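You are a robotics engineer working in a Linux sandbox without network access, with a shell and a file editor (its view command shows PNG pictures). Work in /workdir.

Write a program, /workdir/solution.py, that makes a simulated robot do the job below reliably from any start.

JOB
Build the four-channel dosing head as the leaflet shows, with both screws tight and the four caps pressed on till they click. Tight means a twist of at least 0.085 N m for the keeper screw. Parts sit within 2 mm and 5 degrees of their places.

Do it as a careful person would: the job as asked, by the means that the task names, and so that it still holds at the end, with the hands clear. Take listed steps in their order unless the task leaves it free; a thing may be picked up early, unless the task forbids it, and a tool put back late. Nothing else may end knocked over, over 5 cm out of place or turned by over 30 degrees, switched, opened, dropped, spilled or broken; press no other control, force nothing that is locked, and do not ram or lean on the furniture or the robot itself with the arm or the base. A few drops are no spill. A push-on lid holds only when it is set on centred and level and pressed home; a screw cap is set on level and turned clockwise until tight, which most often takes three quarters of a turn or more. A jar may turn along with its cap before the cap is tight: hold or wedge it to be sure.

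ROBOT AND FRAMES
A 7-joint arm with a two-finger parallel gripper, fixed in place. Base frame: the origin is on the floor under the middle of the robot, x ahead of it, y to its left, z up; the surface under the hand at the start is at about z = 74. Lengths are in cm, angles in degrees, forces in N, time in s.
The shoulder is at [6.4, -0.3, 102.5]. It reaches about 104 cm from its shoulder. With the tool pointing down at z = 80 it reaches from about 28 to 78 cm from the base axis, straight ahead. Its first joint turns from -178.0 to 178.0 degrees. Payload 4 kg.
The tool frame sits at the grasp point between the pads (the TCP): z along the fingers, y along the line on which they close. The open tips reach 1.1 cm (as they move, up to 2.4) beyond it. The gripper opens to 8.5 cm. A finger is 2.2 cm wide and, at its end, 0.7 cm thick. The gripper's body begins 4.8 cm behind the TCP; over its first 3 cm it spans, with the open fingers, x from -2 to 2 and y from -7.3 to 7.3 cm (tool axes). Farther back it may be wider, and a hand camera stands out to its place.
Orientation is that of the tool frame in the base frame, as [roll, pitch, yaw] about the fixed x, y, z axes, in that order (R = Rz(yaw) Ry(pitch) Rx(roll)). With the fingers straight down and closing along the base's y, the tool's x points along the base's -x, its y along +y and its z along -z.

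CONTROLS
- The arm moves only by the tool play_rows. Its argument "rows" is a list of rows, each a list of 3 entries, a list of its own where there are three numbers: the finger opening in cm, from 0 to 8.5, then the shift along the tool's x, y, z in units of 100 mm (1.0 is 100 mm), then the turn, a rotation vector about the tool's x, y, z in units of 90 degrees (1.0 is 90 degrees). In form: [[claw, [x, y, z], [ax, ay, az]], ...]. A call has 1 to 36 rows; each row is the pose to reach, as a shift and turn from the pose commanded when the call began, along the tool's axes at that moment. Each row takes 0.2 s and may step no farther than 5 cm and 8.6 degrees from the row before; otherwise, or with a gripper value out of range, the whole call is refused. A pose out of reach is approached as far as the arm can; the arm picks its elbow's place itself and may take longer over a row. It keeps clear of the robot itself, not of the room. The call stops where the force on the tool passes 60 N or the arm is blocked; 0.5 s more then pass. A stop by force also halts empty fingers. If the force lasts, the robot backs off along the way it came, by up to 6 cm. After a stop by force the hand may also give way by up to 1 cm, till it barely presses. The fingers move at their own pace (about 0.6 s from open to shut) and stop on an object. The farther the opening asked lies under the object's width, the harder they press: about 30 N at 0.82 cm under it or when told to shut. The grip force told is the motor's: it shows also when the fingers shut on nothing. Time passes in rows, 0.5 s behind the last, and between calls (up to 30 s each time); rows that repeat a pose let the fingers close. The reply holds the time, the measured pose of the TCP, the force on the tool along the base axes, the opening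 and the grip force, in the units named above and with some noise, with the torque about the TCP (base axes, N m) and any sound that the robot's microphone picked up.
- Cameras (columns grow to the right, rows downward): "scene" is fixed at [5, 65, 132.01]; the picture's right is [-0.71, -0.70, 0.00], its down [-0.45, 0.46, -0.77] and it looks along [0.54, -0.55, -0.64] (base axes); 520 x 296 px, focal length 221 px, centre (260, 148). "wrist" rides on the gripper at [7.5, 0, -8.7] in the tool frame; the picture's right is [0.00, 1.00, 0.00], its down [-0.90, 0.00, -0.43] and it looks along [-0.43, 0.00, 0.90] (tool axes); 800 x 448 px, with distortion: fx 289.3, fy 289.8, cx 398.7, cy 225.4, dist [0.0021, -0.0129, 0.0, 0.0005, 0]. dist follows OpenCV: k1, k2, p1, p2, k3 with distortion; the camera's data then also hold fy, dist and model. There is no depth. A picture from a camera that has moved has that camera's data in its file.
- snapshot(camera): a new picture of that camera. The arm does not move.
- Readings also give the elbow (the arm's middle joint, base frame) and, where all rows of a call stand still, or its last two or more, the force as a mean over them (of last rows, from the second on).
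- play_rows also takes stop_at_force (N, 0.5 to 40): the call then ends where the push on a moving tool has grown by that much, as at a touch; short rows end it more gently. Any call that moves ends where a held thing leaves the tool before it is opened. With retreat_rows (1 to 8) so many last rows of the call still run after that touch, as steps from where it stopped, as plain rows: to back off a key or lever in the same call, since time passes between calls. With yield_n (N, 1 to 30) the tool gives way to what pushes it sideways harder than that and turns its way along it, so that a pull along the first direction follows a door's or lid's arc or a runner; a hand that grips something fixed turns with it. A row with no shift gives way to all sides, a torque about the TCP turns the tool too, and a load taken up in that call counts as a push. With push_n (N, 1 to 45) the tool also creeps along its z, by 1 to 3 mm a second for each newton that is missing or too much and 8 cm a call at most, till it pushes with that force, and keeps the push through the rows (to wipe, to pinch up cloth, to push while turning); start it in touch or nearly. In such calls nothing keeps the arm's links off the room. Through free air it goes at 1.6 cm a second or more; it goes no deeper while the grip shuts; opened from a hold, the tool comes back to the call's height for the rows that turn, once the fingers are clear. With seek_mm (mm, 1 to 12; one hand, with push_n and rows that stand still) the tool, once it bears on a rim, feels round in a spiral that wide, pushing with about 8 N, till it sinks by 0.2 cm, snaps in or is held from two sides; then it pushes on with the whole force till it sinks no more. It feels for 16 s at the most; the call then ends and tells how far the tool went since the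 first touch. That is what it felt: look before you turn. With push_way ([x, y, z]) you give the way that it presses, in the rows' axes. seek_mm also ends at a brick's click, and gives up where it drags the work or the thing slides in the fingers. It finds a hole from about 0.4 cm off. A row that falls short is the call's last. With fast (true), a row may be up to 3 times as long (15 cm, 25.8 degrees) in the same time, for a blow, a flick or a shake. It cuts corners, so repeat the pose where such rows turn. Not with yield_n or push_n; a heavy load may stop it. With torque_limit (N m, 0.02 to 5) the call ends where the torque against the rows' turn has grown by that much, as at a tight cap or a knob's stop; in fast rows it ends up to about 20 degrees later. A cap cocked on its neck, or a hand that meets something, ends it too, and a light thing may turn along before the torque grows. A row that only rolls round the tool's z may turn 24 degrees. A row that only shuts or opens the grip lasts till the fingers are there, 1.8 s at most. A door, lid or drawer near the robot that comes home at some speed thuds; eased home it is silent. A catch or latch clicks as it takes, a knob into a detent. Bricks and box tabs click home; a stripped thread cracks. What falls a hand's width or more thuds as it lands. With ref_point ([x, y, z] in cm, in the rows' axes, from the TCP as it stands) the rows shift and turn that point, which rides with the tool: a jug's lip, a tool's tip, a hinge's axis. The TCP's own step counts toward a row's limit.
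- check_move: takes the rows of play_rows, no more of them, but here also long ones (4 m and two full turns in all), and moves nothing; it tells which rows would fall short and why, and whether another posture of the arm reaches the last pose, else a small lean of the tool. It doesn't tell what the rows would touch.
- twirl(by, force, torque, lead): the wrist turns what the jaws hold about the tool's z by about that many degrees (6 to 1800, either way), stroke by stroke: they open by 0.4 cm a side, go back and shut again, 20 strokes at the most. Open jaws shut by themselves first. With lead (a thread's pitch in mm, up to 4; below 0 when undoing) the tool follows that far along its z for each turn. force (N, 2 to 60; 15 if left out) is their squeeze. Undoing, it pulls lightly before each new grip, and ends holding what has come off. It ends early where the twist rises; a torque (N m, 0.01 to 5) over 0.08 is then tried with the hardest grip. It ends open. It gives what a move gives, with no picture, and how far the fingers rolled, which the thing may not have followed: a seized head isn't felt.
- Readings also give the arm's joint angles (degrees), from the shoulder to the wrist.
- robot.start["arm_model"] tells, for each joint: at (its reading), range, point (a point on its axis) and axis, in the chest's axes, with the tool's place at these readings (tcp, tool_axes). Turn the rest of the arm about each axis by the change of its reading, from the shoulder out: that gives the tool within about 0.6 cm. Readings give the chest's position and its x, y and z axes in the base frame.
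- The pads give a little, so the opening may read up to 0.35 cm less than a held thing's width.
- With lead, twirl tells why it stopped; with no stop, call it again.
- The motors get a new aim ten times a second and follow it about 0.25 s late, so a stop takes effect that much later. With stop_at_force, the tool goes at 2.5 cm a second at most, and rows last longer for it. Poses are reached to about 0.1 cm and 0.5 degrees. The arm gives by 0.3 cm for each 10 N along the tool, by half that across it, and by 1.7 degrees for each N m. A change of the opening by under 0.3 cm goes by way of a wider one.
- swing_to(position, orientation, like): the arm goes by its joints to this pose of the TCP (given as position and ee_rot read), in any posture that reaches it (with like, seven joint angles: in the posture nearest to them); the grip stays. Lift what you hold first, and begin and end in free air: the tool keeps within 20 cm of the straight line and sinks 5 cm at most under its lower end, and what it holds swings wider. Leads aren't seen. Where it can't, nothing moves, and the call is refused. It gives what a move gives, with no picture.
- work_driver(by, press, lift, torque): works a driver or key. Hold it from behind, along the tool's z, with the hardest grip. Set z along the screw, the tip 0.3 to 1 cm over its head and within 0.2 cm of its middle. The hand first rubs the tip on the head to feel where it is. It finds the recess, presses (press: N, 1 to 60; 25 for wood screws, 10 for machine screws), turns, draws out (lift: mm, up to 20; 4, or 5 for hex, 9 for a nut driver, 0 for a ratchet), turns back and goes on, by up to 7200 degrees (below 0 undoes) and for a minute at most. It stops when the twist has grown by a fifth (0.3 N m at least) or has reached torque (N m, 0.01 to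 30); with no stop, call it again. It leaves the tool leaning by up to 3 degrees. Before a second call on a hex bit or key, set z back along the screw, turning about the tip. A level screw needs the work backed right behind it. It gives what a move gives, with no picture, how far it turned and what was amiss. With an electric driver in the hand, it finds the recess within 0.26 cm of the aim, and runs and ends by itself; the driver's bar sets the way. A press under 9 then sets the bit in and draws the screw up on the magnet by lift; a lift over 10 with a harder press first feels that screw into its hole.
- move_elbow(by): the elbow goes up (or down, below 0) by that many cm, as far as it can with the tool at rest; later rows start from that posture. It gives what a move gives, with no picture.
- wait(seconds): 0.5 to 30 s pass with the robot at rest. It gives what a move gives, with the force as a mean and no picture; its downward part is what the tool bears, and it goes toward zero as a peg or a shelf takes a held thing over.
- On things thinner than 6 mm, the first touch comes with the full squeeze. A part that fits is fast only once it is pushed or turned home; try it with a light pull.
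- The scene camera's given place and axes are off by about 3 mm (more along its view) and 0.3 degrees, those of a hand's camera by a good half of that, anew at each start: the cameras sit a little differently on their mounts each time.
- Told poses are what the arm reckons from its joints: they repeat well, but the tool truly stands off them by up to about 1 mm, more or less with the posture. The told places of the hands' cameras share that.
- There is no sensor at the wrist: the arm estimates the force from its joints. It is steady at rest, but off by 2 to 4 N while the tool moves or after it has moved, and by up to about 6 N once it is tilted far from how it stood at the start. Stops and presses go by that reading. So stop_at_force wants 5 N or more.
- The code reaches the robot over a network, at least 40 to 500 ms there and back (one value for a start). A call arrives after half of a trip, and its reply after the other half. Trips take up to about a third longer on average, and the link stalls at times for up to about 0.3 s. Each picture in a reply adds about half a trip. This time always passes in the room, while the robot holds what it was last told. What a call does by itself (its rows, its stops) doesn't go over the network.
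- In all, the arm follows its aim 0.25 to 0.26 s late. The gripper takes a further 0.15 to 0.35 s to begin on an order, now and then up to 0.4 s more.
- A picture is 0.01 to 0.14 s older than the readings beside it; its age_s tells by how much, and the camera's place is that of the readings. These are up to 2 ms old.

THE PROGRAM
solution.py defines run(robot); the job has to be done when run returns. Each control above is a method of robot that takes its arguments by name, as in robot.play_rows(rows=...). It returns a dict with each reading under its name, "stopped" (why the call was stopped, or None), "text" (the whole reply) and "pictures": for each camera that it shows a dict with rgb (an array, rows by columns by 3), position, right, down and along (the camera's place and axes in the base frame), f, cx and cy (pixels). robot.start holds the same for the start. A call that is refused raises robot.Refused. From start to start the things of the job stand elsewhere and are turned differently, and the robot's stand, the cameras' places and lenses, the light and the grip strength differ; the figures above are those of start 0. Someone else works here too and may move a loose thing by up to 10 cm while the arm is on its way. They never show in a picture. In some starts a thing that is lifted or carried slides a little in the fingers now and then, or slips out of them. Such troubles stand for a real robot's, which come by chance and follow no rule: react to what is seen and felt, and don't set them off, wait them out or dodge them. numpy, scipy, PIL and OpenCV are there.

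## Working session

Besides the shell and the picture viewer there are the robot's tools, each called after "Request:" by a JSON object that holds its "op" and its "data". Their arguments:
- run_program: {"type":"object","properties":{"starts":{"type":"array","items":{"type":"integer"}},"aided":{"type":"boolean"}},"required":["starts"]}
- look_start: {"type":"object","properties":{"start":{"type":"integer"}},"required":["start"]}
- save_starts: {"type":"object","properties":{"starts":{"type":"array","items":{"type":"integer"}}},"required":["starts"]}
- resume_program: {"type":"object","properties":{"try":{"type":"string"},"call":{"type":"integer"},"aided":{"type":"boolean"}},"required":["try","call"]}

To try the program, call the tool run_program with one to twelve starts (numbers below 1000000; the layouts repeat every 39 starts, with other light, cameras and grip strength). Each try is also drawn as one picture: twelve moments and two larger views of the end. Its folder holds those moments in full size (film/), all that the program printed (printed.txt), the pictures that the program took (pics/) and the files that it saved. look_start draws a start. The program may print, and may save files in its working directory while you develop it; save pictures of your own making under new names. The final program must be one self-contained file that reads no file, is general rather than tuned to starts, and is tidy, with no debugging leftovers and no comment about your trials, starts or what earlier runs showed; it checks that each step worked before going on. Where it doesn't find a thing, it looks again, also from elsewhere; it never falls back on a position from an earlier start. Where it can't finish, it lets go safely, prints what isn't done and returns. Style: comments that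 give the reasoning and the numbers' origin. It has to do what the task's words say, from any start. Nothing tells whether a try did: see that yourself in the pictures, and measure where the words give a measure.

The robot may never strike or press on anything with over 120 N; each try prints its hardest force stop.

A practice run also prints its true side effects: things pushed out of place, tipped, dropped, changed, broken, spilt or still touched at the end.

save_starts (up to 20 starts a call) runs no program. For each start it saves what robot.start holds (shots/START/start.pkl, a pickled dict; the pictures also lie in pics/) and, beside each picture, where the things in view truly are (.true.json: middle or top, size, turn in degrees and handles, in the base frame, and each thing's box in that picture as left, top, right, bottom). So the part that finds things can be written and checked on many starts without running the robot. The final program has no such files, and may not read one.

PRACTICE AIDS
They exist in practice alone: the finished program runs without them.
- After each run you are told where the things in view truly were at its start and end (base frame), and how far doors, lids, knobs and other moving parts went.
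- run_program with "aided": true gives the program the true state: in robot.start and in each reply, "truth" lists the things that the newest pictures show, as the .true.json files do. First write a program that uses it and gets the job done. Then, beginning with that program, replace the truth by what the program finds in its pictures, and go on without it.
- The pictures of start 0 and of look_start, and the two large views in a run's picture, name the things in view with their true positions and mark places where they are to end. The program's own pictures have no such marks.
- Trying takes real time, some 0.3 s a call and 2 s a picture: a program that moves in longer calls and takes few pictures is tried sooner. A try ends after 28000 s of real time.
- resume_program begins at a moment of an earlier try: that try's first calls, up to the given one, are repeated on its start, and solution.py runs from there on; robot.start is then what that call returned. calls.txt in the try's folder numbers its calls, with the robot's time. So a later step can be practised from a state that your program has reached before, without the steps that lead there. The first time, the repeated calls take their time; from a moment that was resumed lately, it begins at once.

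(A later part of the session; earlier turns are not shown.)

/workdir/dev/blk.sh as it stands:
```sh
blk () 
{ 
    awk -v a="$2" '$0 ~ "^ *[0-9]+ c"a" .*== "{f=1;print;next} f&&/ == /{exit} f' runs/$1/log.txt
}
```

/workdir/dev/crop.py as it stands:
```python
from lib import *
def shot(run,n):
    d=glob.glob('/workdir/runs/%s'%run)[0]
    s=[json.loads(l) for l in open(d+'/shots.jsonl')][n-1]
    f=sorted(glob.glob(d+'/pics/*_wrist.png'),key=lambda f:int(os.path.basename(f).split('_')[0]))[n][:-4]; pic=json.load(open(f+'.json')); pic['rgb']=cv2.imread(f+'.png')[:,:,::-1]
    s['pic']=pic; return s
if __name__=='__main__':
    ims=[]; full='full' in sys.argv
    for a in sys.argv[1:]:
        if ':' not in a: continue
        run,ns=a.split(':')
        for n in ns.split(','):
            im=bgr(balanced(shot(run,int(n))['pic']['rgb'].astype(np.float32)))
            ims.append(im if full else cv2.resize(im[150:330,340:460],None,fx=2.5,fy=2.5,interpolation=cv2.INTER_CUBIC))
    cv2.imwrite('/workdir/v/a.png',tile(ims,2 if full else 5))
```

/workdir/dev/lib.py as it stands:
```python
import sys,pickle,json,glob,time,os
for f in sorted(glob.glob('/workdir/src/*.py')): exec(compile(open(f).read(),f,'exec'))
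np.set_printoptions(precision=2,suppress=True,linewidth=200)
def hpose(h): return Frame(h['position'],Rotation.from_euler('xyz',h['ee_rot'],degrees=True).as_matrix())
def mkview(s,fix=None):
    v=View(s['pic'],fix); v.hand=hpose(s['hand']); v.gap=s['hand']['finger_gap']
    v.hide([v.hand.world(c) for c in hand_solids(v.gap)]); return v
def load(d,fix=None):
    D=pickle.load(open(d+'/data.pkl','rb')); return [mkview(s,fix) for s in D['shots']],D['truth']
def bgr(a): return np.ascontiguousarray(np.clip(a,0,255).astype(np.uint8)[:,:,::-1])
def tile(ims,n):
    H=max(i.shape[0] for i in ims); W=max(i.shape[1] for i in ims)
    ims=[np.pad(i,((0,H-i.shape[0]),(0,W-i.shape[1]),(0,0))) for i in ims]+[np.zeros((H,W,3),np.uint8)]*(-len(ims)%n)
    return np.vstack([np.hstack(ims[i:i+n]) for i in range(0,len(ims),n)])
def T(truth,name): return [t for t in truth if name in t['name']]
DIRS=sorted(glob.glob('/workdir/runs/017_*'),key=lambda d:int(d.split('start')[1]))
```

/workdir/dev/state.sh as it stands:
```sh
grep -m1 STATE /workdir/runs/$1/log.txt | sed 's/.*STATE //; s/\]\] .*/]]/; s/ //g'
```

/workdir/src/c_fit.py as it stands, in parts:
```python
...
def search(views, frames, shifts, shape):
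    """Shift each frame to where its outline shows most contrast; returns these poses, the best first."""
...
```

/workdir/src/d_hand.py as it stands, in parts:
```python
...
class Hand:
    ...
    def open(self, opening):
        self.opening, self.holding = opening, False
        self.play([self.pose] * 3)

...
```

```bash
cd /workdir; cat src/a_geom.py src/b_view.py src/c_fit.py
```

```text
import collections
import functools
import itertools

import cv2
import numpy as np
from scipy import ndimage
from scipy.spatial.transform import Rotation

# ---------------------------------------------------------------- geometry
UP = np.array([0.0, 0.0, 1.0])
FLIP = np.diag([1.0, -1.0, -1.0])   # tool pointing down, its x along the base's x


def vec(*v):
    return np.array(v, float)


def norm(v):
    return float(np.linalg.norm(v))


def unit(v):
    return np.asarray(v, float) / norm(v)


def wrap(angle):
    return (angle + 180.0) % 360.0 - 180.0


def turn(rotvec):
    """Rotation matrix of a rotation vector in degrees."""
    return Rotation.from_rotvec(rotvec, degrees=True).as_matrix()


def rotvec(R):
    return Rotation.from_matrix(R).as_rotvec(degrees=True)


def spin(yaw):
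    return turn([0.0, 0.0, yaw])


def heading(v):
    return float(np.degrees(np.arctan2(v[1], v[0])))


def flat(yaw):
    """Level unit vector with this heading."""
    return vec(np.cos(np.radians(yaw)), np.sin(np.radians(yaw)), 0.0)


def at_height(p, z):
    return vec(p[0], p[1], z)


def angle(a, b):
    return float(np.degrees(np.arctan2(norm(np.cross(a, b)), np.dot(a, b))))


def shortest_turn(a, b):
    """The smallest rotation that takes direction a to direction b."""
    axis = np.cross(a, b)
    if norm(axis) < 1e-9:
        return np.eye(3)
    return turn(unit(axis) * angle(a, b))


def tool_down(yaw, pitch=0.0):
    """Fingers down and closing level, the camera's side toward yaw, the tips leaning that way by pitch."""
    return spin(yaw) @ FLIP @ turn([0.0, pitch, 0.0])


def lying(yaw, rise=0.0):
    """A part on its side: its top toward yaw and raised by rise, its x level."""
    return spin(yaw + 90) @ turn([90 - rise, 0.0, 0.0])


def grid(*ranges):
    return np.array(list(itertools.product(*ranges)), float)


def yaw_and_lean(R):
    """Split a tool orientation into a lean (level rotation vector) applied after a plain tool_down(yaw)."""
    lean = shortest_turn(-UP, R[:, 2])
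    return heading((lean.T @ R)[:, 0]), rotvec(lean)


class Frame:
    """A rigid pose: place p, axes R."""

    def __init__(self, p, R=None):
        self.p = np.array(p, float)
        self.R = np.eye(3) if R is None else np.array(R, float)

    def __matmul__(self, other):
        return Frame(self.p + self.R @ other.p, self.R @ other.R)

    def inverse(self):
        return Frame(-self.R.T @ self.p, self.R.T)

    def world(self, local):
        return np.asarray(local, float) @ self.R.T + self.p

    def local(self, world):
        return (np.asarray(world, float) - self.p) @ self.R

    def shifted(self, by):
        return Frame(self.p + by, self.R)

    @property
    def yaw(self):
        return heading(self.R[:, 0])


# ---------------------------------------------------------------- colours
WOOD = vec(170, 132, 90)   # pictures are balanced so that the bench shows this colour


def balanced(rgb):
    """Take out the colour cast and the exposure, going by the wooden bench."""
    red, green, blue = rgb[::4, ::4].reshape(-1, 3).T
    brown = (red > 1.1 * green) & (red < 1.6 * green) & (green > 1.15 * blue) & (green < 1.9 * blue) & (red > 60)
    if brown.sum() < 300:
        return rgb
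    return rgb * (WOOD / np.median([red[brown], green[brown], blue[brown]], axis=1)).astype(np.float32)


def ramp(x, zero, one):
    return np.clip((x - zero) / (one - zero), 0, 1)


def materials(rgb):
    """How far each pixel is of each material, 0 to 1. Colour ratios hold in the shade too; wood has
    log(red / green) = 0.25 and log(green / blue) = 0.38, and the limits lie between it and the paints."""
    red, green, blue = np.moveaxis(np.log(np.maximum(rgb, 0) + 8), -1, 0)
    rg, gb, warmth = red - green, green - blue, red - blue
    plain = ramp(warmth, 0.48, 0.28) * ramp(warmth, -0.5, -0.3) * ramp(np.abs(rg), 0.35, 0.25)
    return {"wood": ramp(warmth, 0.34, 0.44) * ramp(rg, 0.52, 0.42) * ramp(gb, 0.7, 0.6) * ramp(rgb[..., 0], 45, 65),
            "yellow": ramp(gb, 0.55, 1.0) * ramp(rg, 0.55, 0.45) * ramp(rg, -0.1, 0.0) * ramp(rgb[..., 0], 50, 70),
            "blue": ramp(warmth, -0.4, -0.9) * ramp(gb, 0.0, -0.15),
            "red": ramp(rg, 0.48, 0.62) * ramp(gb, 0.5, 0.35) * ramp(rgb[..., 0], 50, 70),
            "green": ramp(rg, -0.15, -0.35) * ramp(gb, 0.05, 0.2),
            "black": np.maximum(plain * ramp(rgb[..., 0], 125, 100), ramp(rgb.max(-1), 60, 45)),
            "steel": plain}


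# Tints: measures of a colour that are high on a part and low beside it, for finding its edges.
def bright(c):
    return c[..., 2]


def dull(c):
    return -c[..., 0]


def unwooden(c):
    """Steel, grey or white against wood; a ratio, so that the edges of shadows do not show."""
    return 100 * (c[..., 2] + 15) / (np.maximum(c[..., 0], 0) + 15)


def greyness(c):
    """The bar's grey top against wood, shadow and black alike."""
    return 2 * c[..., 2] - c[..., 0]


def blueness(c):
    return c[..., 2] - c[..., 0]


def yellowness(c):
    return c[..., 1] - 1.45 * c[..., 2]


def redness(c):
    return c[..., 0] - 1.6 * c[..., 1]


def greenness(c):
    return c[..., 1] - c[..., 0]


def unlike(c):
    """Any colour against that at the outer end of each line; hue counts more than shade, which shadows change."""
    logs = np.log(np.maximum(c, 0) + 30)
    change = logs - logs[..., -1:, :]
    shade = change.mean(-1)
    return 50 * np.tanh(np.hypot(np.linalg.norm(change - shade[..., None], axis=-1) / 0.25, shade / 0.6))


# ---------------------------------------------------------------- pictures
class View:
    """One picture with its camera; fix is the correction of the told camera pose."""

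    def __init__(self, picture, fix=None):
        self.rgb = balanced(np.asarray(picture["rgb"], np.float32))
        axes = np.array([picture["right"], picture["down"], picture["along"]], float).T
        self.told = Frame(picture["position"], Rotation.from_matrix(axes).as_matrix())
        self.cam = self.told @ fix if fix else self.told
        self.focal = vec(picture["f"], picture.get("fy", picture["f"]))
        self.centre = vec(picture["cx"], picture["cy"])
        self.dist = np.array(picture.get("dist", np.zeros(5)), float)
        self.free = np.pad(np.ones(np.array(self.rgb.shape[:2]) - 4, np.uint8), 2)   # 0 where the room is hidden

    def outside(self, solids):
        """The mask of what convex solids (corner points in the base frame) do not cover."""
        mask = np.ones_like(self.free)
        for corners in solids:
            hull = cv2.convexHull(np.rint(self.pixel(corners)).astype(np.int32))
            cv2.fillConvexPoly(mask, hull, 0)
            cv2.polylines(mask, [hull], True, 0, 2)
        return mask

    def hide(self, solids):
        self.free &= self.outside(solids)

    def changes(self, old, level):
        """How far each pixel differs from an earlier picture taken from the same place."""
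        rows, cols = np.indices(self.free.shape)
        uv = old.pixel(self.on_level(np.dstack([cols, rows]), level))
        now, then = (np.log(np.maximum(cv2.GaussianBlur(rgb, (0, 0), 0.7), 0) + 30) for rgb in (self.rgb, old.colour_at(uv)))
        # The pictures may lie a pixel apart, and the exposure may differ.
        then += np.median((now - then)[::8, ::8], axis=(0, 1))
        near = np.ones((3, 3), np.uint8)
        beyond = np.maximum(now - cv2.dilate(then, near), cv2.erode(then, near) - now).max(-1)
        return ramp(beyond, 0.05, 0.13) * self.lookup(old.free, uv, cv2.INTER_NEAREST)

    def pixel(self, points, cam=None):
        q = (cam or self.cam).local(points)
        depth = np.maximum(q[..., 2], 1e-3)
        # Far outside the picture the distortion polynomial folds back; clipping keeps such points outside.
        x, y = np.clip(q[..., 0] / depth, -1.7, 1.7), np.clip(q[..., 1] / depth, -1.1, 1.1)
        k1, k2, p1, p2, k3 = self.dist
        r2 = x * x + y * y
        gain = 1 + r2 * (k1 + r2 * (k2 + r2 * k3))
        bent = np.stack([x * gain + 2 * p1 * x * y + p2 * (r2 + 2 * x * x),
                         y * gain + p1 * (r2 + 2 * y * y) + 2 * p2 * x * y], -1)
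        return bent * self.focal + self.centre

    def ray(self, uv):
        K = np.array([[self.focal[0], 0, self.centre[0]], [0, self.focal[1], self.centre[1]], [0, 0, 1]])
        uv = np.asarray(uv, float)
        xy = cv2.undistortPoints(uv.reshape(-1, 1, 2), K, self.dist).reshape(-1, 2)
        return (np.c_[xy, np.ones(len(xy))] @ self.cam.R.T).reshape(uv.shape[:-1] + (3,))

    def on_level(self, uv, z):
        d = self.ray(uv)
        return self.cam.p + d * ((z - self.cam.p[2]) / d[..., 2:])

    @staticmethod
    def lookup(image, uv, mode):
        places = uv.reshape(len(uv) if uv.ndim > 2 else 1, -1, 2).astype(np.float32)
        out = cv2.remap(image, places, None, mode, borderMode=cv2.BORDER_CONSTANT, borderValue=0)
        return out.reshape(uv.shape[:-1] + image.shape[2:])

    def colour_at(self, uv):
        return self.lookup(self.rgb, uv, cv2.INTER_CUBIC)

    def free_at(self, uv):
        return self.lookup(self.free, uv, cv2.INTER_NEAREST) > 0

    def colour(self, points):
        return self.colour_at(self.pixel(points))

    def sees(self, points):
        return self.free_at(self.pixel(points))

    def scale(self, point):
        """Pixels per cm at a point."""
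        return self.focal[0] / self.cam.local(point)[2]


class Map:
    """A picture redrawn on a plane (a Frame's x-y plane), so that sizes can be given in cm."""

    def __init__(self, view, plane, half_x, half_y, res):
        self.plane, self.res, self.half = plane, res, vec(half_x, half_y)
        cols, rows = np.meshgrid(np.arange(int(2 * half_x * res) + 1), np.arange(int(2 * half_y * res) + 1))
        self.points = self.world(np.stack([cols, rows], -1))
        self.rgb = np.clip(view.colour(self.points), 0, 255)
        self.seen = view.sees(self.points)
        self.grey = self.rgb.mean(2)

    def world(self, col_row):
        xy = np.asarray(col_row, float) / self.res - self.half
        return self.plane.world(np.concatenate([xy, np.zeros(xy.shape[:-1] + (1,))], -1))

    def ring_mean(self, image, inner, outer):
        n = int(np.ceil(outer * self.res))
        r = np.hypot(*np.mgrid[-n:n + 1, -n:n + 1]) / self.res
        kernel = ((r >= inner) & (r <= outer)).astype(np.float32)
        return cv2.filter2D(image.astype(np.float32), -1, kernel / kernel.sum())

    def peaks(self, score, least, apart, most=60):
        """Local maxima of a score image, best first, as (score, world point)."""
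        top = ndimage.maximum_filter(score, size=int(2 * apart * self.res) | 1)
        rows, cols = np.nonzero((score >= top) & (score > least))
        order = np.argsort(-score[rows, cols])[:most]
        return [(float(score[rows[i], cols[i]]), self.points[rows[i], cols[i]]) for i in order]


# ---------------------------------------------------------------- fitting outlines to pictures
class Outline:
    """Points on a part's edges, in its own frame: rows of place, outward way and the edge's own way."""

    def __init__(self, rows):
        self.rows = np.array(rows, float).reshape(-1, 3, 3)
        self.points, self.normals, self.tangents = self.rows.transpose(1, 0, 2)

    def __add__(self, other):
        return Outline(np.r_[self.rows, other.rows])

    def only(self, keep):
        return Outline(self.rows[keep])


def rim(radius, z=0.0, x=0.0, hole=False, n=24):
    ways = [flat(a) for a in np.arange(n) * 360.0 / n]
    return Outline([[w * radius + [x, 0, z], -w if hole else w, np.cross(UP, w)] for w in ways])


def holes(xs, radius, z=0.0, n=24):
    return Outline([rim(radius, z, x, True, n).rows for x in xs])


def openings(view, frame, xs, radius, thickness):
    """The arcs of a plate's upper and lower hole rims between which a view sees through it."""
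    eye, seen = frame.local(view.cam.p), Outline([])
    for x, (z, other) in itertools.product(xs, ((0, -thickness), (-thickness, 0))):
        ring = rim(radius, z, x, hole=True)
        through = ring.points + (ring.points - eye) * (other - z) / (z - eye[2])
        seen += ring.only(np.hypot(through[:, 0] - x, through[:, 1]) < radius - 0.02)
    return seen


def rectangle(length, width, z=0.0, corner=0.45, step=0.3):
    rows = []
    for side in (-1, 1):
        for x in np.linspace(-length / 2 + corner, length / 2 - corner, int(length / step)):
            rows.append([[x, side * width / 2, z], [0, side, 0], [1, 0, 0]])
        for y in np.linspace(-width / 2 + corner, width / 2 - corner, int(2 * width / step)):
            rows.append([[side * length / 2, y, z], [side, 0, 0], [0, 1, 0]])
    return Outline(rows)


def drum(radius, low, high, x=0.0):
    """Corner points of an upright cylinder."""
    return np.r_[rim(radius, low, x, n=36).points, rim(radius, high, x, n=36).points]


def block(length, width, low, high, corner=0.0, edge=0.0):
    """Corner points of a box; its upright edges are rounded by corner, the level ones by edge."""
    points = []
    for bend in np.radians([0, 30, 60, 90] if edge else [0]):
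        inset, drop = edge * (1 - np.cos(bend)), edge * (1 - np.sin(bend))
        for way in map(flat, np.arange(7.5, 360, 15.0)):
            p = np.sign(way) * [length / 2 - corner, width / 2 - corner, 0] + way * (corner - inset)
            points += [p + UP * (low + drop), p + UP * (high - drop)]
    return np.array(points)


def filled(corners, step):
    """Points all through a convex solid, about step apart."""
    pairs = np.array(list(itertools.combinations(corners, 2)))
    points = np.concatenate([corners] + [pairs[:, 0] * f + pairs[:, 1] * (1 - f) for f in np.linspace(0, 1, 24)])
    return points[np.unique(np.floor(points / step), axis=0, return_index=True)[1]]


def distance_from(solid, points):
    """Signed distance of points from an upright drum (a solid as long as it is wide) or block."""
    middle, half = (solid.max(0) + solid.min(0)) / 2, np.ptp(solid, axis=0) / 2
    out = np.abs(points - middle) - half
    if abs(half[0] - half[1]) < 0.01:
        out = np.c_[np.hypot(*(points - middle)[:, :2].T) - half[0], out[:, 2]]
    return np.linalg.norm(np.maximum(out, 0), axis=1) + np.minimum(out.max(1), 0)


def silhouette(view, frame, solids, hidden_by=(), spacing=2.0):
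    """The outer outline that convex solids (corner points in a frame) show, a point every few pixels."""
    eye = frame.local(view.cam.p)
    shown = [view.pixel(frame.world(s)).astype(np.float32) for s in list(solids) + list(hidden_by)]
    hulls = [cv2.convexHull(uv, returnPoints=False)[:, 0] for uv in shown]
    rows = []
    for i, solid in enumerate(solids):
        ring = np.r_[hulls[i], hulls[i][0]]
        run = np.r_[0, np.cumsum(np.linalg.norm(np.diff(shown[i][ring], axis=0), axis=1))]
        marks = np.arange(spacing / 2, run[-1], max(spacing, run[-1] / 160))
        k = np.searchsorted(run, marks) - 1
        first, tangents = solid[ring[k]], solid[ring[k + 1]] - solid[ring[k]]
        points = first + tangents * ((marks - run[k]) / (run[k + 1] - run[k]))[:, None]
        tangents /= np.linalg.norm(tangents, axis=1, keepdims=True)
        normals = np.cross(tangents, points - eye)
        normals /= np.linalg.norm(normals, axis=1, keepdims=True)
        normals *= np.sign((normals * (points - solid.mean(0))).sum(1))[:, None]
        others = [shown[j][hull] for j, hull in enumerate(hulls) if j != i]
        rows += [row for row, uv in zip(zip(points, normals, tangents), view.pixel(frame.world(points)))
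                 if all(cv2.pointPolygonTest(other, tuple(uv), True) < -1 for other in others)]
    return Outline(rows)


def crossings(view, frame, outline):
    """An outline's pixels, and the outward way across the edge at each."""
    points = frame.world(outline.points)
    uv = view.pixel(points)
    along = view.pixel(points + 0.01 * outline.tangents @ frame.R.T) - uv
    across = along[:, ::-1] * [1, -1] / np.maximum(np.linalg.norm(along, axis=1, keepdims=True), 1e-9)
    return uv, across * np.sign(((view.pixel(points + 0.01 * outline.normals @ frame.R.T) - uv) * across).sum(1))[:, None]


def search(views, frames, shifts, shape):
    """Shift each frame to where its outline shows most contrast; returns these poses, the best first."""
    found = []
    for frame in frames:
        score = np.zeros(len(shifts))
        for view in views:
            moves = (view.pixel(frame.p + shifts) - view.pixel(frame.p))[:, None, None]
            for outline, tint in shape(view, frame):
                if len(outline.rows):
                    uv, across = (a[::2, None] for a in crossings(view, frame, outline))
                    pairs = uv + across * [[-2.0], [2.0]] + moves   # two pixels within and without
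                    fall = -np.diff(tint(view.colour_at(pairs)))[..., 0]
                    score += ((np.clip(fall / 35, -0.5, 1) - 0.3) * view.free_at(pairs).all(-1)).sum(1)
        found.append((score.max(), frame.shifted(shifts[score.argmax()])))
    return [frame for _, frame in sorted(found, key=lambda pair: -pair[0])]


def trace(view, frame, outline, tint, reach):
    """Find each outline point's edge within reach (cm): where tint(colour) falls fastest going outward.

    Returns which points are in clear view, which have an edge, those edges' pixels and their outward normals."""
    uv, across = crossings(view, frame, outline)
    step = 0.35   # pixels
    n = int(reach * view.scale(frame.world(outline.points.mean(0))) / step) + 5
    line = uv[:, None] + across[:, None] * (np.arange(-n, n + 1) * step)[:, None]
    fall = -ndimage.gaussian_filter1d(tint(view.colour_at(line)), 1.5, axis=1, order=1, mode="nearest")
    fall *= ndimage.minimum_filter1d(view.free_at(line), 5, axis=1)
    best = fall[:, 4:-4].argmax(1) + 4
    before, peak, after = (fall[np.arange(len(best)), best + k] for k in (-1, 0, 1))
    shift = np.clip((before - after) / np.minimum(2 * (before - 2 * peak + after), -1e-6), -1, 1)
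    # A fall of one grey level a step is a contrast of about seven levels, well over the pictures' grain.
    clear = view.free_at(line[:, n - 4:n + 5]).all(1)
    found = clear & (peak > 1.0) & (peak >= before) & (peak >= after)
    edge = uv + across * ((best - n + shift) * step)[:, None]
    return clear, found, edge[found], across[found]


def moved(frame, x):
    """A frame shifted by x[:3] (cm) and turned by x[3:6] (degrees), in its own axes."""
    return frame @ Frame(x[:3], turn(x[3:6]))


def fit(views, frame, shape, slack, reaches=(0.4, 0.2, 0.1), mount_slack=(0,) * 6, swell=0.3):
    """Move a frame till a part's edges lie on those in the pictures.

    shape(view, frame) lists (outline, tint) pairs. slack is how far each of the frame's six freedoms is
    expected to be off (0 holds it); with mount_slack the views' cameras are corrected too.
    Returns the frame and the share of visible edge points that agree with it."""
    cams = [view.cam for view in views]
    # Blur shifts an edge toward its dark side by a part of a pixel, so each outline may swell (pixels).
    slack = np.r_[slack, mount_slack, [swell] * len(shape(views[0], frame))]
    free = np.nonzero(slack)[0]
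    x = np.zeros(len(slack))
    for reach in reaches:
        now = moved(frame, x)
        sets, visible = [], 0
        for view, cam in zip(views, cams):
            for k, (outline, tint) in enumerate(shape(view, now)):
                if len(outline.rows):
                    clear, found, uv, across = trace(view, now, outline, tint, reach)
                    sets.append((view, cam, k, outline.points[found], uv, across))
                    visible += clear.sum()
        if sum(len(s[3]) for s in sets) < 8:
            return frame, 0.0

        def misses(y):
            x[free] = y * slack[free]
            pose, mount = moved(frame, x), Frame(x[6:9], turn(x[9:12]))
            return np.concatenate([((v.pixel(pose.world(p), cam @ mount) - uv) * n).sum(1) + x[12 + k]
                                   for v, cam, k, p, uv, n in sets])

        y = x[free] / slack[free]
        for soft in (reach * views[0].scale(frame.p) / 3, 0.4):
            y = robust_solve(misses, y, max(soft, 0.4))
        agree = (np.abs(misses(y)) < 0.8).sum() / visible
        for view, cam in zip(views, cams):
            view.cam = moved(cam, x[6:12])
    return moved(frame, x), float(agree)


def robust_solve(misses, y, soft, rounds=5):
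    """Gauss-Newton on pixel misses with Cauchy weights; y is in units of its expected size."""
    for _ in range(rounds):
        r = misses(y)
        J = np.array([misses(y + 1e-3 * e) - r for e in np.eye(len(y))]).T / 1e-3
        w = 1 / (1 + (r / soft) ** 2)
        y = y - np.linalg.solve(J.T @ (J * w[:, None]) + np.eye(len(y)), J.T @ (w * r) + y)
    return y
```

```bash
cd /workdir; . dev/blk.sh; blk 025_start1 539 | cut -c1-230 | head -50; echo ------; blk 025_start37 546 | cut -c1-230 | head -50
```

```text
1462 c539 p167 == mount yellow plunger 1.5
1462 c539 p167 grip (10, 0, 0.0) 0.0335260161920888
1468 c541 p168 above 1.0 [59.39 36.44 80.82] [0. 0. 0.] 
1470 c543 p169      TRUE-est [ 0.1  -0.05 -0.02] top 82.8 tilt 0 vs 0.0 
1477 c546 p169 gripped 1.47 [ 0.01 -0.    1.26] [0.0, -1.8, -0.3]
1479 c547 p169 yaw 345 0.07
1484 c549 p169    > play_rows heard: thud
1484 c549 p169 DROP yellow plunger [ 1.5   0.02 20.54]
1484 c549 p169 TROUBLE the part slipped out of the fingers [38.8  43.95 94.56] [52.3, 37.1, -1.4, 72.5, 0.8, 70.7, 66.4]
1517 c567 p177 leads [([39.5, 47.3, 76.9], 0.98)] 0
1517 c567 p177      ALL {((36.7, 46.1, 83.8), (79.6, 88.0), 96.0, 0), ((40.9, 46.1, 76.2), (75.1, 77.4), 50.0, 85)}
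1539 c573 p180 examined 0.83 3 [38.98 47.66 76.45] [-0.77  0.64  0.07] [0.   0.83 0.44 0.71 0.34]
1539 c573 p180      TRUE-est [ 0.28 -0.03 -0.1 ] top 77.4 tilt 85 vs 86.0 
1563 c579 p183 examined 0.86 3 [38.71 43.94 85.11] [0. 0. 1.] [0.86 0.   0.03 0.13 0.15]
1563 c579 p183      TRUE-est [ 0.67 -2.88  0.89] top 88.0 tilt 0 vs 0.0 BIG
1584 c582 p183 pressed -0.73 [0.0, -2.0, -1.3] False BIG
1615 c600 p191 leads [([39.5, 47.4, 76.9], 0.97)] 0
1615 c600 p191      ALL {((36.7, 46.1, 83.8), (79.6, 88.0), 96.0, 0), ((40.9, 46.1, 76.2), (75.1, 77.4), 50.0, 85)}
1637 c606 p194 examined 0.85 3 [39.   47.65 76.43] [-0.77  0.64  0.07] [0.   0.85 0.44 0.76 0.34]
1637 c606 p194      TRUE-est [ 0.25 -0.03 -0.06] top 77.4 tilt 85 vs 85.8 
1661 c612 p197 examined 0.79 3 [38.72 43.94 85.11] [0. 0. 1.] [0.79 0.   0.   0.16 0.14]
1661 c612 p197      TRUE-est [ 0.67 -2.88  0.89] top 88.0 tilt 0 vs 0.0 BIG
1661 c612 p197 grip (180, 0, 0.0) 6.989382033143375
1674 c614 p198 above 0.79 [38.77 43.9  85.17] [  0.    0.  -45.1] 
1675 c616 p199      TRUE-est [ 3.01 -0.08  0.91] top 88.0 tilt 0 vs 0.0 BIG
1682 c619 p199 gripped 1.44 [-0.02 -0.    1.34] [-0.4, -1.9, 2.8]
1684 c620 p199 yaw 345 0.07
1687 c622 p200 stand 0.55 [ 0.15 -0.18  0.  ] -0.83
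1696 c626 p202 relocated 0.86 [ 0.24 -0.2   0.  ] -1.33
1703 c628 p203 stand 0.52 [-0.07 -0.03  0.  ] -0.02
1714 c631 p203 down 3.99 True 0
1723 c632 p203    > play_rows the tool went since the first touch: [0.06, 0.2, -0.58] / stopped in row 3: it sank and bears again, or is held from two sides; the commanded pose is now the measured one
1723 c632 p203 seek 3.4
1725 c633 p203 down 3.4 True
1742 c634 p203    > play_rows the tool went since the first touch: [-0.09, -0.13, -0.08]
1742 c634 p203 seek 3.3
1744 c635 p203 down 3.31 True
1756 c640 p205 relocated 0.88 [-0.08 -0.01  0.  ] -0.03
1756 c640 p205 yaw 345 0.06
1763 c642 p206 stand 0.49 [-0.08 -0.04  0.  ] -0.04
1772 c646 p208 relocated 0.87 [-0.03  0.    0.  ] -0.04
1779 c648 p209 stand 0.52 [-0.1  -0.05  0.  ] -0.04
1794 c653 p209 down 3.35 True 0
1805 c656 p209 down 3.74 True 0.27
1815 c659 p209 down 4.15 True -0.27
1827 c663 p209 down 3.97 True 0.54
1836 c667 p209 down 5.37 True -0.54
1848 c671 p209 down 3.68 True 0.0
1853 c672 p209    > play_rows the tool went since the first touch: [0.0, -0.33, -0.79] / stopped in row 3: it sank and bears again, or is held from two sides; the commanded pose is now the measured one
1853 c672 p209 seek 2.5
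------
1524 c546 p151 == mount yellow plunger -1.5
1524 c546 p151 grip (330, 0, 0.0) 0.00838544267156684
1529 c548 p152 above 1.0 [ 54.58 -26.82  80.82] [0. 0. 0.] 
1531 c550 p153      TRUE-est [ 0.02  0.02 -0.03] top 82.8 tilt 0 vs 0.0 
1539 c553 p153 gripped 1.48 [0.01 0.   1.26] [-1.2, 2.4, 2.5]
1541 c554 p153 yaw 195 0.06
1545 c556 p153    > play_rows heard: thud
1545 c556 p153 DROP yellow plunger [-1.47  0.1  20.54]
1545 c556 p153 TROUBLE the part slipped out of the fingers [48.59 -8.58 94.57] [15.7, 25.6, 39.1, 98.3, -17.8, 62.5, -46.1]
1581 c574 p161 leads [([51.5, -7.9, 76.8], 0.93)] 0
1581 c574 p161      ALL {((51.2, -9.5, 76.2), (74.9, 77.6), -165.0, 85), ((55.5, -30.5, 78.6), (74.4, 82.8), -77.0, 0)}
1604 c580 p164 examined 0.83 3 [51.2  -7.25 76.53] [0.01 1.   0.07] [0.   0.83 0.35 0.8  0.33]
1604 c580 p164      TRUE-est [ 0.02 -0.06 -0.16] top 77.6 tilt 85 vs 85.7 
1636 c587 p167 examined 0.78 3 [48.48 -8.57 85.02] [0. 0. 1.] [0.78 0.03 0.05 0.13 0.12]
1636 c587 p167      TRUE-est [ 4.97 22.48 -4.22] top 82.8 tilt 0 vs 0.0 BIG
1658 c590 p167 pressed -0.7 [-1.6, 1.5, 2.6] False BIG
1693 c608 p175 leads [([51.4, -7.8, 76.9], 0.96)] 0
1693 c608 p175      ALL {((51.2, -9.5, 76.2), (74.9, 77.6), -165.0, 85), ((55.5, -30.5, 78.6), (74.4, 82.8), -77.0, 0)}
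1716 c614 p178 examined 0.84 3 [51.19 -7.27 76.55] [0.01 1.   0.07] [0.   0.84 0.34 0.78 0.31]
1716 c614 p178      TRUE-est [ 0.03 -0.03 -0.19] top 77.6 tilt 85 vs 85.8 
1749 c621 p181 examined 0.82 3 [48.49 -8.59 85.  ] [0. 0. 1.] [0.82 0.03 0.04 0.14 0.17]
1749 c621 p181      TRUE-est [ 4.84 22.49 -4.2 ] top 82.8 tilt 0 vs 0.0 BIG
1749 c621 p181 grip (0, 0, 0.0) 10.237790170416426
1762 c623 p182 above 0.9 [48.51 -8.6  85.08] [  0.   0. -90.] 
1764 c625 p183      TRUE-est [ 0.9   2.69 -6.76] top 77.6 tilt 85 vs 0.0 BIG
1771 c628 p183 gripped 1.48 [ 0.12 -0.    1.29] [0.4, 2.7, 3.1]
1773 c629 p183 yaw 190 0.07
1776 c631 p184 stand 0.52 [-0.12 -0.15  0.  ] 0.71
1790 c635 p186 relocated 0.87 [-0.08 -0.22  0.  ] 1.23
1793 c637 p187 stand 0.52 [-0.02  0.    0.  ] -0.02
1806 c641 p187 down 4.14 True 0
1816 c642 p187    > play_rows the tool went since the first touch: [0.16, 0.22, -1.95] / stopped in row 3: it sank and bears again, or is held from two sides; the commanded pose is now the measured one
1816 c642 p187 seek 2.21
1818 c643 p187 down 1.72 True
1835 c644 p187    > play_rows the tool went since the first touch: [-0.18, -0.39, -0.17]
1835 c644 p187 seek 1.49
1837 c645 p187 down 1.48 True
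1850 c649 p187 pressed -0.68 [-2.0, 2.2, 0.6] False BIG
1885 c667 p195 leads [([51.2, -7.7, 76.6], 0.96), ([48.5, -11.3, 85.3], 0.46)] 0
1885 c667 p195      ALL {((50.9, -9.3, 76.2), (74.9, 77.6), -163.0, 85), ((55.5, -30.5, 78.6), (74.4, 82.8), -77.0, 0)}
1909 c673 p198 examined 0.83 3 [50.93 -7.12 76.53] [-0.01  1.    0.07] [0.   0.83 0.38 0.78 0.34]
1909 c673 p198      TRUE-est [-0.05  0.01 -0.17] top 77.6 tilt 85 vs 85.9 
1942 c680 p201 examined 0.19 3 [48.21 -8.47 84.93] [0. 0. 1.] [ 0.19  0.    0.01 -0.08 -0.08]
1942 c680 p201      TRUE-est [ 4.75 22.72 -4.13] top 82.8 tilt 0 vs 0.0 BIG
1942 c680 p201 grip (320, 0, 0.0) 0.011795834697326896
1956 c682 p202 above 1.0 [ 55.42 -30.52  80.82] [0. 0. 0.] 
1958 c684 p203      TRUE-est [ 0.06  0.07 -0.03] top 82.8 tilt 0 vs 0.0 
1965 c687 p203 gripped 1.48 [-0.03 -0.    1.29] [-2.6, 1.2, 1.3]
1968 c688 p203 yaw 195 0.06
1972 c690 p204 stand 0.65 [-0.02  0.02  0.  ] -0.11
```

```bash
cd /workdir; . dev/blk.sh; blk 025_start5 218 | cut -c1-200 | head -60; echo ------; blk 025_start38 31 | cut -c1-200 | head -40; cat dev/drop.py; cat dev/t22.py
```

```text
 643 c218 p64  == mount yellow barrel 1.5
 643 c218 p64  grip (120, 7, 0.0) 0.9871020177014567
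 651 c220 p65  above 1.0 [33.51 65.1  82.15] [0. 0. 0.] 
 653 c222 p66       TRUE-est [ 0.01  0.02 -0.08] top 82.1 tilt 0 vs 0.0 
 660 c225 p66  gripped 1.48 [ 0.11 -0.    1.16] [-0.7, 1.4, -0.5]
 663 c226 p66  yaw 210 0.31
 669 c228 p66     > play_rows heard: thud
 669 c228 p66  DROP yellow barrel [-0.94  1.58 22.73]
 669 c228 p66  TROUBLE the part slipped out of the fingers [45.43 39.67 96.76] [54.8, 34.5, 12.8, 73.7, -3.1, 68.2, -45.1]
 704 c246 p74  leads [([48.6, 40.6, 76.5], 0.98), ([49.6, 43.9, 90.0], 0.48), ([65.8, 34.4, 80.3], 0.46)] 0
 704 c246 p74       ALL {((43.9, 38.9, 81.0), (77.2, 84.9), 171.0, 0), ((46.7, 42.8, 76.4), (75.0, 77.8), -151.0, 87)}
 729 c252 p77  examined 0.76 3 [49.21 39.9  76.61] [ 0.64 -0.77  0.05] [0.   0.76 0.33 0.69 0.24]
 729 c252 p77       TRUE-est [ 0.02 -0.08 -0.01] top 77.8 tilt 87 vs 87.1 
 729 c252 p77  snatch 8.57 (69.52489518638455, array([-16.86,   6.3 ,   0.  ])) 4.64 [-0.  -0.  -5.2] [0.32 0.87 2.85] [51. 70.  0. 38.  6. 90. 18.]
 755 c256 p77  touched [-0.03 -0.03  0.24]
 757 c257 p77  snatched 1.2 [1.5, 1.1, 0.8]
 762 c260 p78       TRUE-est [-1.18 -0.16 -0.63] top 81.2 tilt 96 vs 84.1 BIG
 762 c260 p78  free place [-2.   11.    0.98] [58. 69.  0. 42. 15. 74. 67.]
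 764 c261 p78     > play_rows stopped in row 4: the held thing left the tool; the commanded pose is now the measured one
 765 c262 p78  TROUBLE the part slipped out of the fingers [46.6  45.83 86.23] [53.5, 63.6, 8.7, 35.8, -1.5, 95.0, 20.6]
 800 c280 p86  leads [([47.0, 33.9, 76.4], 0.89), ([48.9, 30.7, 81.2], 0.66), ([47.0, 32.6, 80.8], 0.58), ([65.9, 34.4, 80.2], 0.54)] 0
 800 c280 p86       ALL {((46.6, 37.3, 76.4), (74.9, 77.9), -172.0, 87), ((43.8, 38.9, 81.0), (77.2, 84.9), 168.0, 0)}
 824 c286 p89  examined 0.86 3 [47.35 33.47 76.61] [ 0.18 -0.98  0.05] [0.   0.86 0.26 0.65 0.47]
 824 c286 p89       TRUE-est [0.05 0.07 0.  ] top 77.9 tilt 87 vs 86.9 
 856 c293 p92  examined 0.23 3 [45.82 36.05 76.61] [ 0.62 -0.78  0.06] [ 0.    0.23  0.11 -0.08 -0.08]
 856 c293 p92       TRUE-est [-0.06  3.63  0.01] top 77.9 tilt 87 vs 86.8 BIG
 888 c300 p95  examined 0.0 3 [48.63 32.19 82.16] [0. 0. 1.] [ 0.    0.    0.   -0.08 -0.08]
 888 c300 p95       TRUE-est [-3.43 -4.3  -1.91] top 77.9 tilt 87 vs 0.0 BIG
 924 c308 p98  examined 0.19 3 [46.9  34.44 76.61] [-0.9   0.43  0.05] [ 0.    0.12  0.19 -0.07 -0.08]
 924 c308 p98       TRUE-est [ 5.52 -2.02 -0.01] top 77.9 tilt 87 vs 87.0 BIG
 965 c325 p106 leads [] 0
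 965 c325 p106      ALL {((46.6, 37.3, 76.4), (74.9, 77.9), -172.0, 87), ((43.8, 38.9, 81.0), (77.2, 84.9), 168.0, 0)}
1005 c342 p114 leads [] 0
1005 c342 p114      ALL {((46.6, 37.3, 76.4), (74.9, 77.9), -172.0, 87), ((43.8, 38.9, 81.0), (77.2, 84.9), 168.0, 0)}
1005 c342 p114 GAVE UP barrel 3 no yellow barrel can be found that the hand could take
------
  76 c31  p13  == mount blue barrel -4.5
  76 c31  p13  grip (130, 20, 0.0) 3.117026361192682
  84 c33  p14  above 1.0 [34.95 65.91 82.09] [0. 0. 0.] 
  86 c35  p15       TRUE-est [ 0.18 -0.06 -0.03] top 82.1 tilt 0 vs 0.0 
  92 c38  p15  gripped 1.52 [0.36 0.   1.37] [-0.1, -2.4, -1.5]
  95 c39  p15  yaw 300 0.25
 100 c41  p15  DROP blue barrel [-4.08 -0.59 19.99]
 100 c41  p15  TROUBLE the part slipped out of the fingers [34.54 47.25 93.97] [52.2, 26.5, -3.8, 96.6, -8.2, 38.2, 25.5]
 133 c59  p23  leads [([28.3, 43.7, 75.4], 0.99), ([27.5, 44.0, 78.2], 0.48), ([26.7, 44.3, 90.2], 0.45)] 0
 133 c59  p23       ALL {((30.3, 41.7, 74.8), (73.4, 76.2), 43.0, 86), ((31.9, 68.4, 78.2), (74.4, 82.1), -37.0, 0)}
 153 c65  p26  examined 0.74 3 [27.75 44.33 75.02] [-0.67  0.74  0.05] [0.   0.74 0.13 0.71 0.25]
 153 c65  p26       TRUE-est [-0.05  0.21 -0.03] top 76.2 tilt 86 vs 87.2 
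 153 c65  p26  snatch 6.62 (-44.94879271937841, array([25.44,  8.  ,  0.  ])) 1.23 [-0.  -0.  -5.2] [ 0.81 -2.57  5.36] [ 41.  42.   0. 116. -69.  26. -22.]
 177 c69  p26  touched [ 0.02 -0.01  0.73]
 180 c71  p26  TROUBLE the fingers missed the blue barrel [31.64 39.4  77.59] [55.9, 42.2, 21.0, 116.8, -76.8, 39.4, -17.3]
 216 c89  p34  leads [([29.0, 44.4, 75.4], 0.99)] 0
 216 c89  p34       ALL {((31.1, 42.5, 74.8), (73.3, 76.3), 54.0, 86), ((31.9, 68.4, 78.2), (74.4, 82.1), -37.0, 0)}
 240 c95  p37  examined 0.75 3 [28.35 45.05 75.03] [-0.71  0.7   0.06] [ 0.    0.75  0.06  0.74 -0.  ]
 240 c95  p37       TRUE-est [ 0.07  0.12 -0.01] top 76.3 tilt 86 vs 86.7 
 240 c95  p37  snatch 10.74 (-177.60709004180495, array([ 13.78, -28.99,   0.  ])) 5.87 [-0.  -0.  -0.7] [-2.88 -1.37  5.08] [ 78.  43.   0. 120.  97.  25.  11.]
 266 c99  p37  touched [-0.01 -0.02  1.35]
 270 c101 p37  TROUBLE the fingers missed the blue barrel [28.48 44.24 78.58] [103.2, 45.0, 35.8, 120.6, 63.1, 1.6, 38.9]
 306 c119 p45  leads [([28.7, 44.3, 75.3], 0.99)] 0
 306 c119 p45       ALL {((30.9, 42.5, 74.8), (73.3, 76.3), 51.0, 87), ((31.9, 68.4, 78.2), (74.4, 82.1), -37.0, 0)}
 336 c126 p48  examined 0.85 3 [28.11 44.92 74.96] [-0.75  0.66  0.06] [0.   0.85 0.09 0.79 0.  ]
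 336 c126 p48       TRUE-est [-0.14 -0.08  0.07] top 76.3 tilt 87 vs 86.5 
 336 c126 p48  snatch 9.29 (-171.65361339827555, array([11.87,  1.74,  0.  ])) 5.49 [-0. -0. -3.] [ 0.18 -1.23  5.87] [ 56.  41.   0. 108. -21.  24. 151.]
 369 c131 p48  touched [-0.02  0.03  0.24]
 374 c133 p48  TROUBLE the fingers missed the blue barrel [29.82 42.82 77.94] [51.4, 40.3, -5.7, 107.6, -12.3, 23.4, 144.0]
 411 c151 p56  leads [([28.7, 43.7, 75.3], 0.99)] 0
 411 c151 p56       ALL {((31.1, 42.0, 74.8), (73.7, 75.9), 51.0, 87), ((31.9, 68.4, 78.2), (74.4, 82.1), -37.0, 0)}
 440 c158 p59  examined 0.79 3 [28.17 44.24 74.96] [-0.77  0.64  0.06] [0.   0.79 0.03 0.73 0.  ]
 440 c158 p59       TRUE-est [-0.2  -0.03  0.05] top 75.9 tilt 87 vs 86.8 
 440 c158 p59  snatch 6.23 (-169.51542798362718, array([11.8 ,  2.18,  0.  ])) 5.49 [-0. -0. -3.] [ 0.11 -0.61  2.93] [ 55.  41.   0. 108. -22.  24. 155.]
 471 c163 p59  touched [-0.01  0.    0.25]
 476 c165 p59  TROUBLE the fingers missed the blue barrel [29.97 42.32 78.07] [50.1, 40.0, -6.6, 108.1, -12.1, 23.5, 147.0]
 512 c183 p67  leads [([29.0, 42.9, 75.3], 1.0), ([33.1, 37.9, 90.2], 0.45)] 0
 512 c183 p67       ALL {((31.5, 41.5, 74.8), (73.3, 76.3), 54.0, 87), ((31.9, 68.4, 78.2), (74.4, 82.1), -37.0, 0)}
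 545 c191 p70  examined 0.85 3 [28.33 43.4  74.98] [-0.83  0.55  0.06] [0.   0.85 0.1  0.78 0.05]
 545 c191 p70       TRUE-est [ 0.2  -0.07  0.04] top 76.3 tilt 87 vs 86.8 

def run(robot):
    robot=Spy(robot); b=Build(robot); h=b.hand
    rng=np.random.default_rng(int(abs(robot.start['position'][0])*1000)+SEED)
    armed=[False]; travel=b.travel; follow=h.follow
    def dropping(poses):
        k=int(rng.uniform(.1,1)*len(poses)); follow(poses[:max(k-4,1)])
        rest=poses[max(k-4,1):][:7] or [h.pose]; here=h.pose
        rows=[[0 if i<1 else b.kind.width+.8,(here.local(q.p)/10).tolist(),(rotvec(here.R.T@q.R)/90).tolist()] for i,q in enumerate(rest)]
        h.holding=False; h.call('play_rows',rows=rows); h.play([h.pose]*3) if 0 else None
        dbg('DROP',b.kind.name,b.bench.local(h.pose.p)); h.opening=0
        raise Trouble('the part slipped out of the fingers')
    def trav(goal):
        if armed[0] and h.holding:
            armed[0]=False; h.follow=dropping
        try: travel(goal)
        finally: h.follow=follow
    b.travel=trav
    def driver():
        dbg('== driver'); g=Frame(b.stand.world([0,0,12]),tool_down(b.stand.yaw+90))
        armed[0]=False; b.persist(b.hold_driver,g); armed[0]=rng.random()<.6
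        b.persist(b.aim_driver,-6.9,0); b.bit_at=1; b.persist(b.return_driver)
    skip=set()
    for w,f in b.steps():
        if w in skip: continue
        armed[0]=w is not None and rng.random()<P
        try: driver() if w=='tightening' else f()
        except Unfinished as r:
            dbg('GAVE UP',w,r); b.astray=True
            if h.holding: h.open(4)
            if w is None: break
            if w[:-2] in('barrel','plunger'): skip|={'plunger '+w[-1],'cap '+w[-1]}
            if w=='keeper plate': skip|={'screw 1','screw 2','tightening'}
    b.persist(b.withdraw)
from exset import *
import copy
run,last,upto,kn=sys.argv[1:5]; b=state(run,int(last),upto); kind=KINDS[kn]; rng=np.random.default_rng(0); b.hand.opening=8.5
corners=np.concatenate(kind.solids); chart=b.chart; ok=collections.Counter(); bad=[]
for n in range(int(sys.argv[5])):
    while 1:
        p=b.bench.world([rng.uniform(-24,24),rng.uniform(-12,12),0]); R=lying(rng.uniform(0,360),kind.rise) if kind.along==2 else spin(rng.uniform(0,360))
        part=Frame(at_height(p,b.floor_under(p)-(corners@R.T)[:,2].min()),R); P=part.world(kind.points)
        fl=b.floor_under(P)
        if np.ptp(fl)==0 and b.clearance(P+UP*.15).min()>.0: break
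    if n%2:   # roll on till a wall
        w=R[:,0]*rng.choice([-1,1]) if kind.along==2 else R[:,1]
        for s in range(60):
            P=part.shifted(w*.2).world(kind.points)
            if b.clearance(P+UP*.15).min()<0 or np.abs(b.floor_under(P)-fl[0]).max()>0: break
            part=part.shifted(w*.2)
    g=b.shifting_grip(kind,part); r='grip' if g else 'nudge' if hasattr(b,'best_push') and b.best_push(kind,part) else 'none'
    ok[r]+=1
    if not g: bad.append((r,b.bench.local(part.p).round(1).tolist(),round(wrap(heading(part.R[:,kind.along])-b.bench.yaw))))
print(kn,dict(ok)); print(bad)
```

```bash
cd /workdir; cat > dev/snat.py <<'E'
import glob,sys,re
rows=[]
for f in sorted(glob.glob('/workdir/runs/%s/log.txt'%sys.argv[1])):
    L=open(f).read().split('\n'); step=''
    for i,l in enumerate(L):
        if '== ' in l: step=l.split('== ')[1][:20].replace('mount ','')
        m=re.search(r'snatch ([\d.]+) .*\)\) ([\d.]+) ',l)
        if m:
            out='ok'; t=''
            for k in L[i+1:i+14]:
                if 'touched' in k: t=k.split()[-1].strip(']')
                if 'TROUBLE' in k: out=k.split('TROUBLE')[1][:24]; break
                if ' snatch ' in k or 'pressed' in k or 'examined' in k or '== ' in k: break
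            rows.append((float(m[1]),m[2],step,t,out))
for r in sorted(rows):
    if r[0]>2.5 or r[4]!='ok': print(*r)
print(len(rows))
E
python dev/snat.py '025_*'; cat dev/exset.py | head -40; cat dev/off.py
```

```text
0.0 1.8 yellow barrel    the fingers missed the 
0.0 1.8 yellow barrel    the part slipped out of
2.27 1.43 screw -6.9 0.07  the fingers missed the 
2.66 1.5 yellow plunger -0.06 ok
2.71 1.33 yellow plunger  ok
2.75 1.94 yellow plunger 0.03 ok
2.81 1.85 cap 4.5 0.05 ok
2.81 1.85 cap 4.5 0.07 ok
3.19 3.75 blue plunger 4 0.12 ok
3.22 1.86 cap 4.5 1.27  a move fell short: stop
3.67 2.93 blue plunger 4  ok
3.91 2.47 blue plunger -  ok
4.34 1.6 cap 1.5 0.09 ok
4.55 6.0 driver 0.56 ok
5.35 1.84 cap 4.5 0.52 ok
5.52 6.0 driver 0.06 ok
5.54 4.33 blue barrel -4 0.84  the fingers missed the 
5.63 1.44 yellow barrel   ok
6.06 2.38 blue barrel -4 0.71  the fingers missed the 
6.23 5.49 blue barrel -4 0.25  the fingers missed the 
6.62 1.23 blue barrel -4 0.73  the fingers missed the 
6.75 1.44 yellow barrel  0.63  the fingers missed the 
6.89 4.96 driver 0.16 ok
7.44 1.6 cap 4.5  ok
8.52 1.6 cap 4.5  ok
8.57 4.64 yellow barrel  0.24  the part slipped out of
9.29 5.49 blue barrel -4 0.24  the fingers missed the 
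9.59 1.5 yellow plunger  ok
10.74 5.87 blue barrel -4 1.35  the fingers missed the 
14.45 6.14 blue barrel 4.  ok
93
from off import *
import re
KINDS={k.name:k for k in list(BARRELS.values())+list(PLUNGERS.values())+[PLATE,SCREW,DRIVER,BAR,CAP]}
NAMES={'blue':'wide','yellow':'narrow'}
MID={'barrel':-3.85,'plunger':-2.2,'screw':-1.05,'cap':-.75,'plate':-.3,'bar':-.5,'driver':-5.39}
def collect(pat):
    out=[]
    for d in sorted(glob.glob('/workdir/runs/'+pat)):
        run=os.path.basename(d); S=[json.loads(l) for l in open(d+'/shots.jsonl')]
        mounted=[]; cur=None
        for l in open(d+'/log.txt'):
            m=re.search(r'== mount (.*) (\S+)$',l.strip())
            if m or '== driver' in l:
                if cur and cur[0]!='hex driver': mounted=mounted+[cur]
                cur=(m.group(1),float(m.group(2))) if m else ('hex driver',0)
            if 'GAVE UP' in l: cur=None
            m=re.search(r' p(\d+) +examined (\S+) (\d)',l)
            if m and cur:
                n,k=int(m.group(1)),int(m.group(3)); ns=list(range(n-k+1,n+1))
                A=np.zeros((3,3)); b=np.zeros(3)
                for i in ns:
                    h=hpose(S[i-1]['hand']); e=h.world(CAMERA); u=h.R@turn([0,-15,0])@UP
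                    P=np.eye(3)-np.outer(u,u); A+=P; b+=P@e
                place=np.linalg.solve(A,b)
                w=[NAMES.get(x,x) for x in cur[0].split()]
                ts=[t for i in ns for t in S[i-1]['truth'] if all(x in t['name'] for x in w) and 'holder' not in t['name']]
                t=min(ts,key=lambda t:norm(t['centre']-place),default=None)
                dist=norm(t['centre']-place) if t else 99
                out.append(dict(run=run,ns=ns,kind=cur[0],x=cur[1],place=place,mounted=mounted,truth=t,dist=dist,old=float(m.group(2))))
    return out
_B={}
def build(e):
    st=eval(os.popen('sh state.sh '+e['run']).read())
    b=Build.__new__(Build); b.hand=Hand(Fake); b.chart=None
    b.stand=Frame(st[0],spin(st[1])); b.bench=b.stand.shifted(-UP*BEAM_HEIGHT); b.hand.fix=Frame(st[2],turn(st[3]))
    b.mounted=[s+[x,0,KINDS[k].seat] for k,x in e['mounted'] for s in KINDS[k].solids]
    views=[mkview(shot(e['run'],n),b.hand.fix) for n in e['ns']]
    for v in views: v.hide([s for s in b.on_stand(GANTRY+b.mounted) if s[:,2].max()>e['place'][2]+1])
    return b,views
if __name__=='__main__':
from crop import *
def dbg(*a): print('   ',*a)
def truth(*a,**k): pass
def alltruth(*a): pass
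import lib; lib.dbg=dbg; lib.truth=truth; lib.alltruth=alltruth
class Fake:
    Refused=KeyError
    start={'chest position':np.array([0,0,102.49]),'arm_model':{'point':[[6.0,0,0]]},'position':[40,20,110],'ee_rot':[180,0,0],'finger_gap':8.5,'joint angles':[0]*7}
def state(run,last,upto):
    """Build as at the survey whose last picture is last, with the steps before upto mounted."""
    st=eval(os.popen('sh state.sh '+run).read())
    b=Build(Fake); b.stand=Frame(st[0],spin(st[1])); b.bench=b.stand.shifted(-UP*BEAM_HEIGHT); b.hand.fix=Frame(st[2],turn(st[3]))
    for w,f in b.steps():
        if w==upto: break
        if getattr(f,'func',None)==b.mount:
            kind,x=f.args; solids=[s+[x,0,kind.seat] for s in kind.solids]; b.mounted+=solids; b.add_to_stand(solids)
    b.view=lambda n: mkview(shot(run,n),b.hand.fix)
    b.chart=Chart([b.view(n) for n in range(last-7,last+1)],b.bench,b.on_stand(GANTRY+b.mounted))
    return b
```

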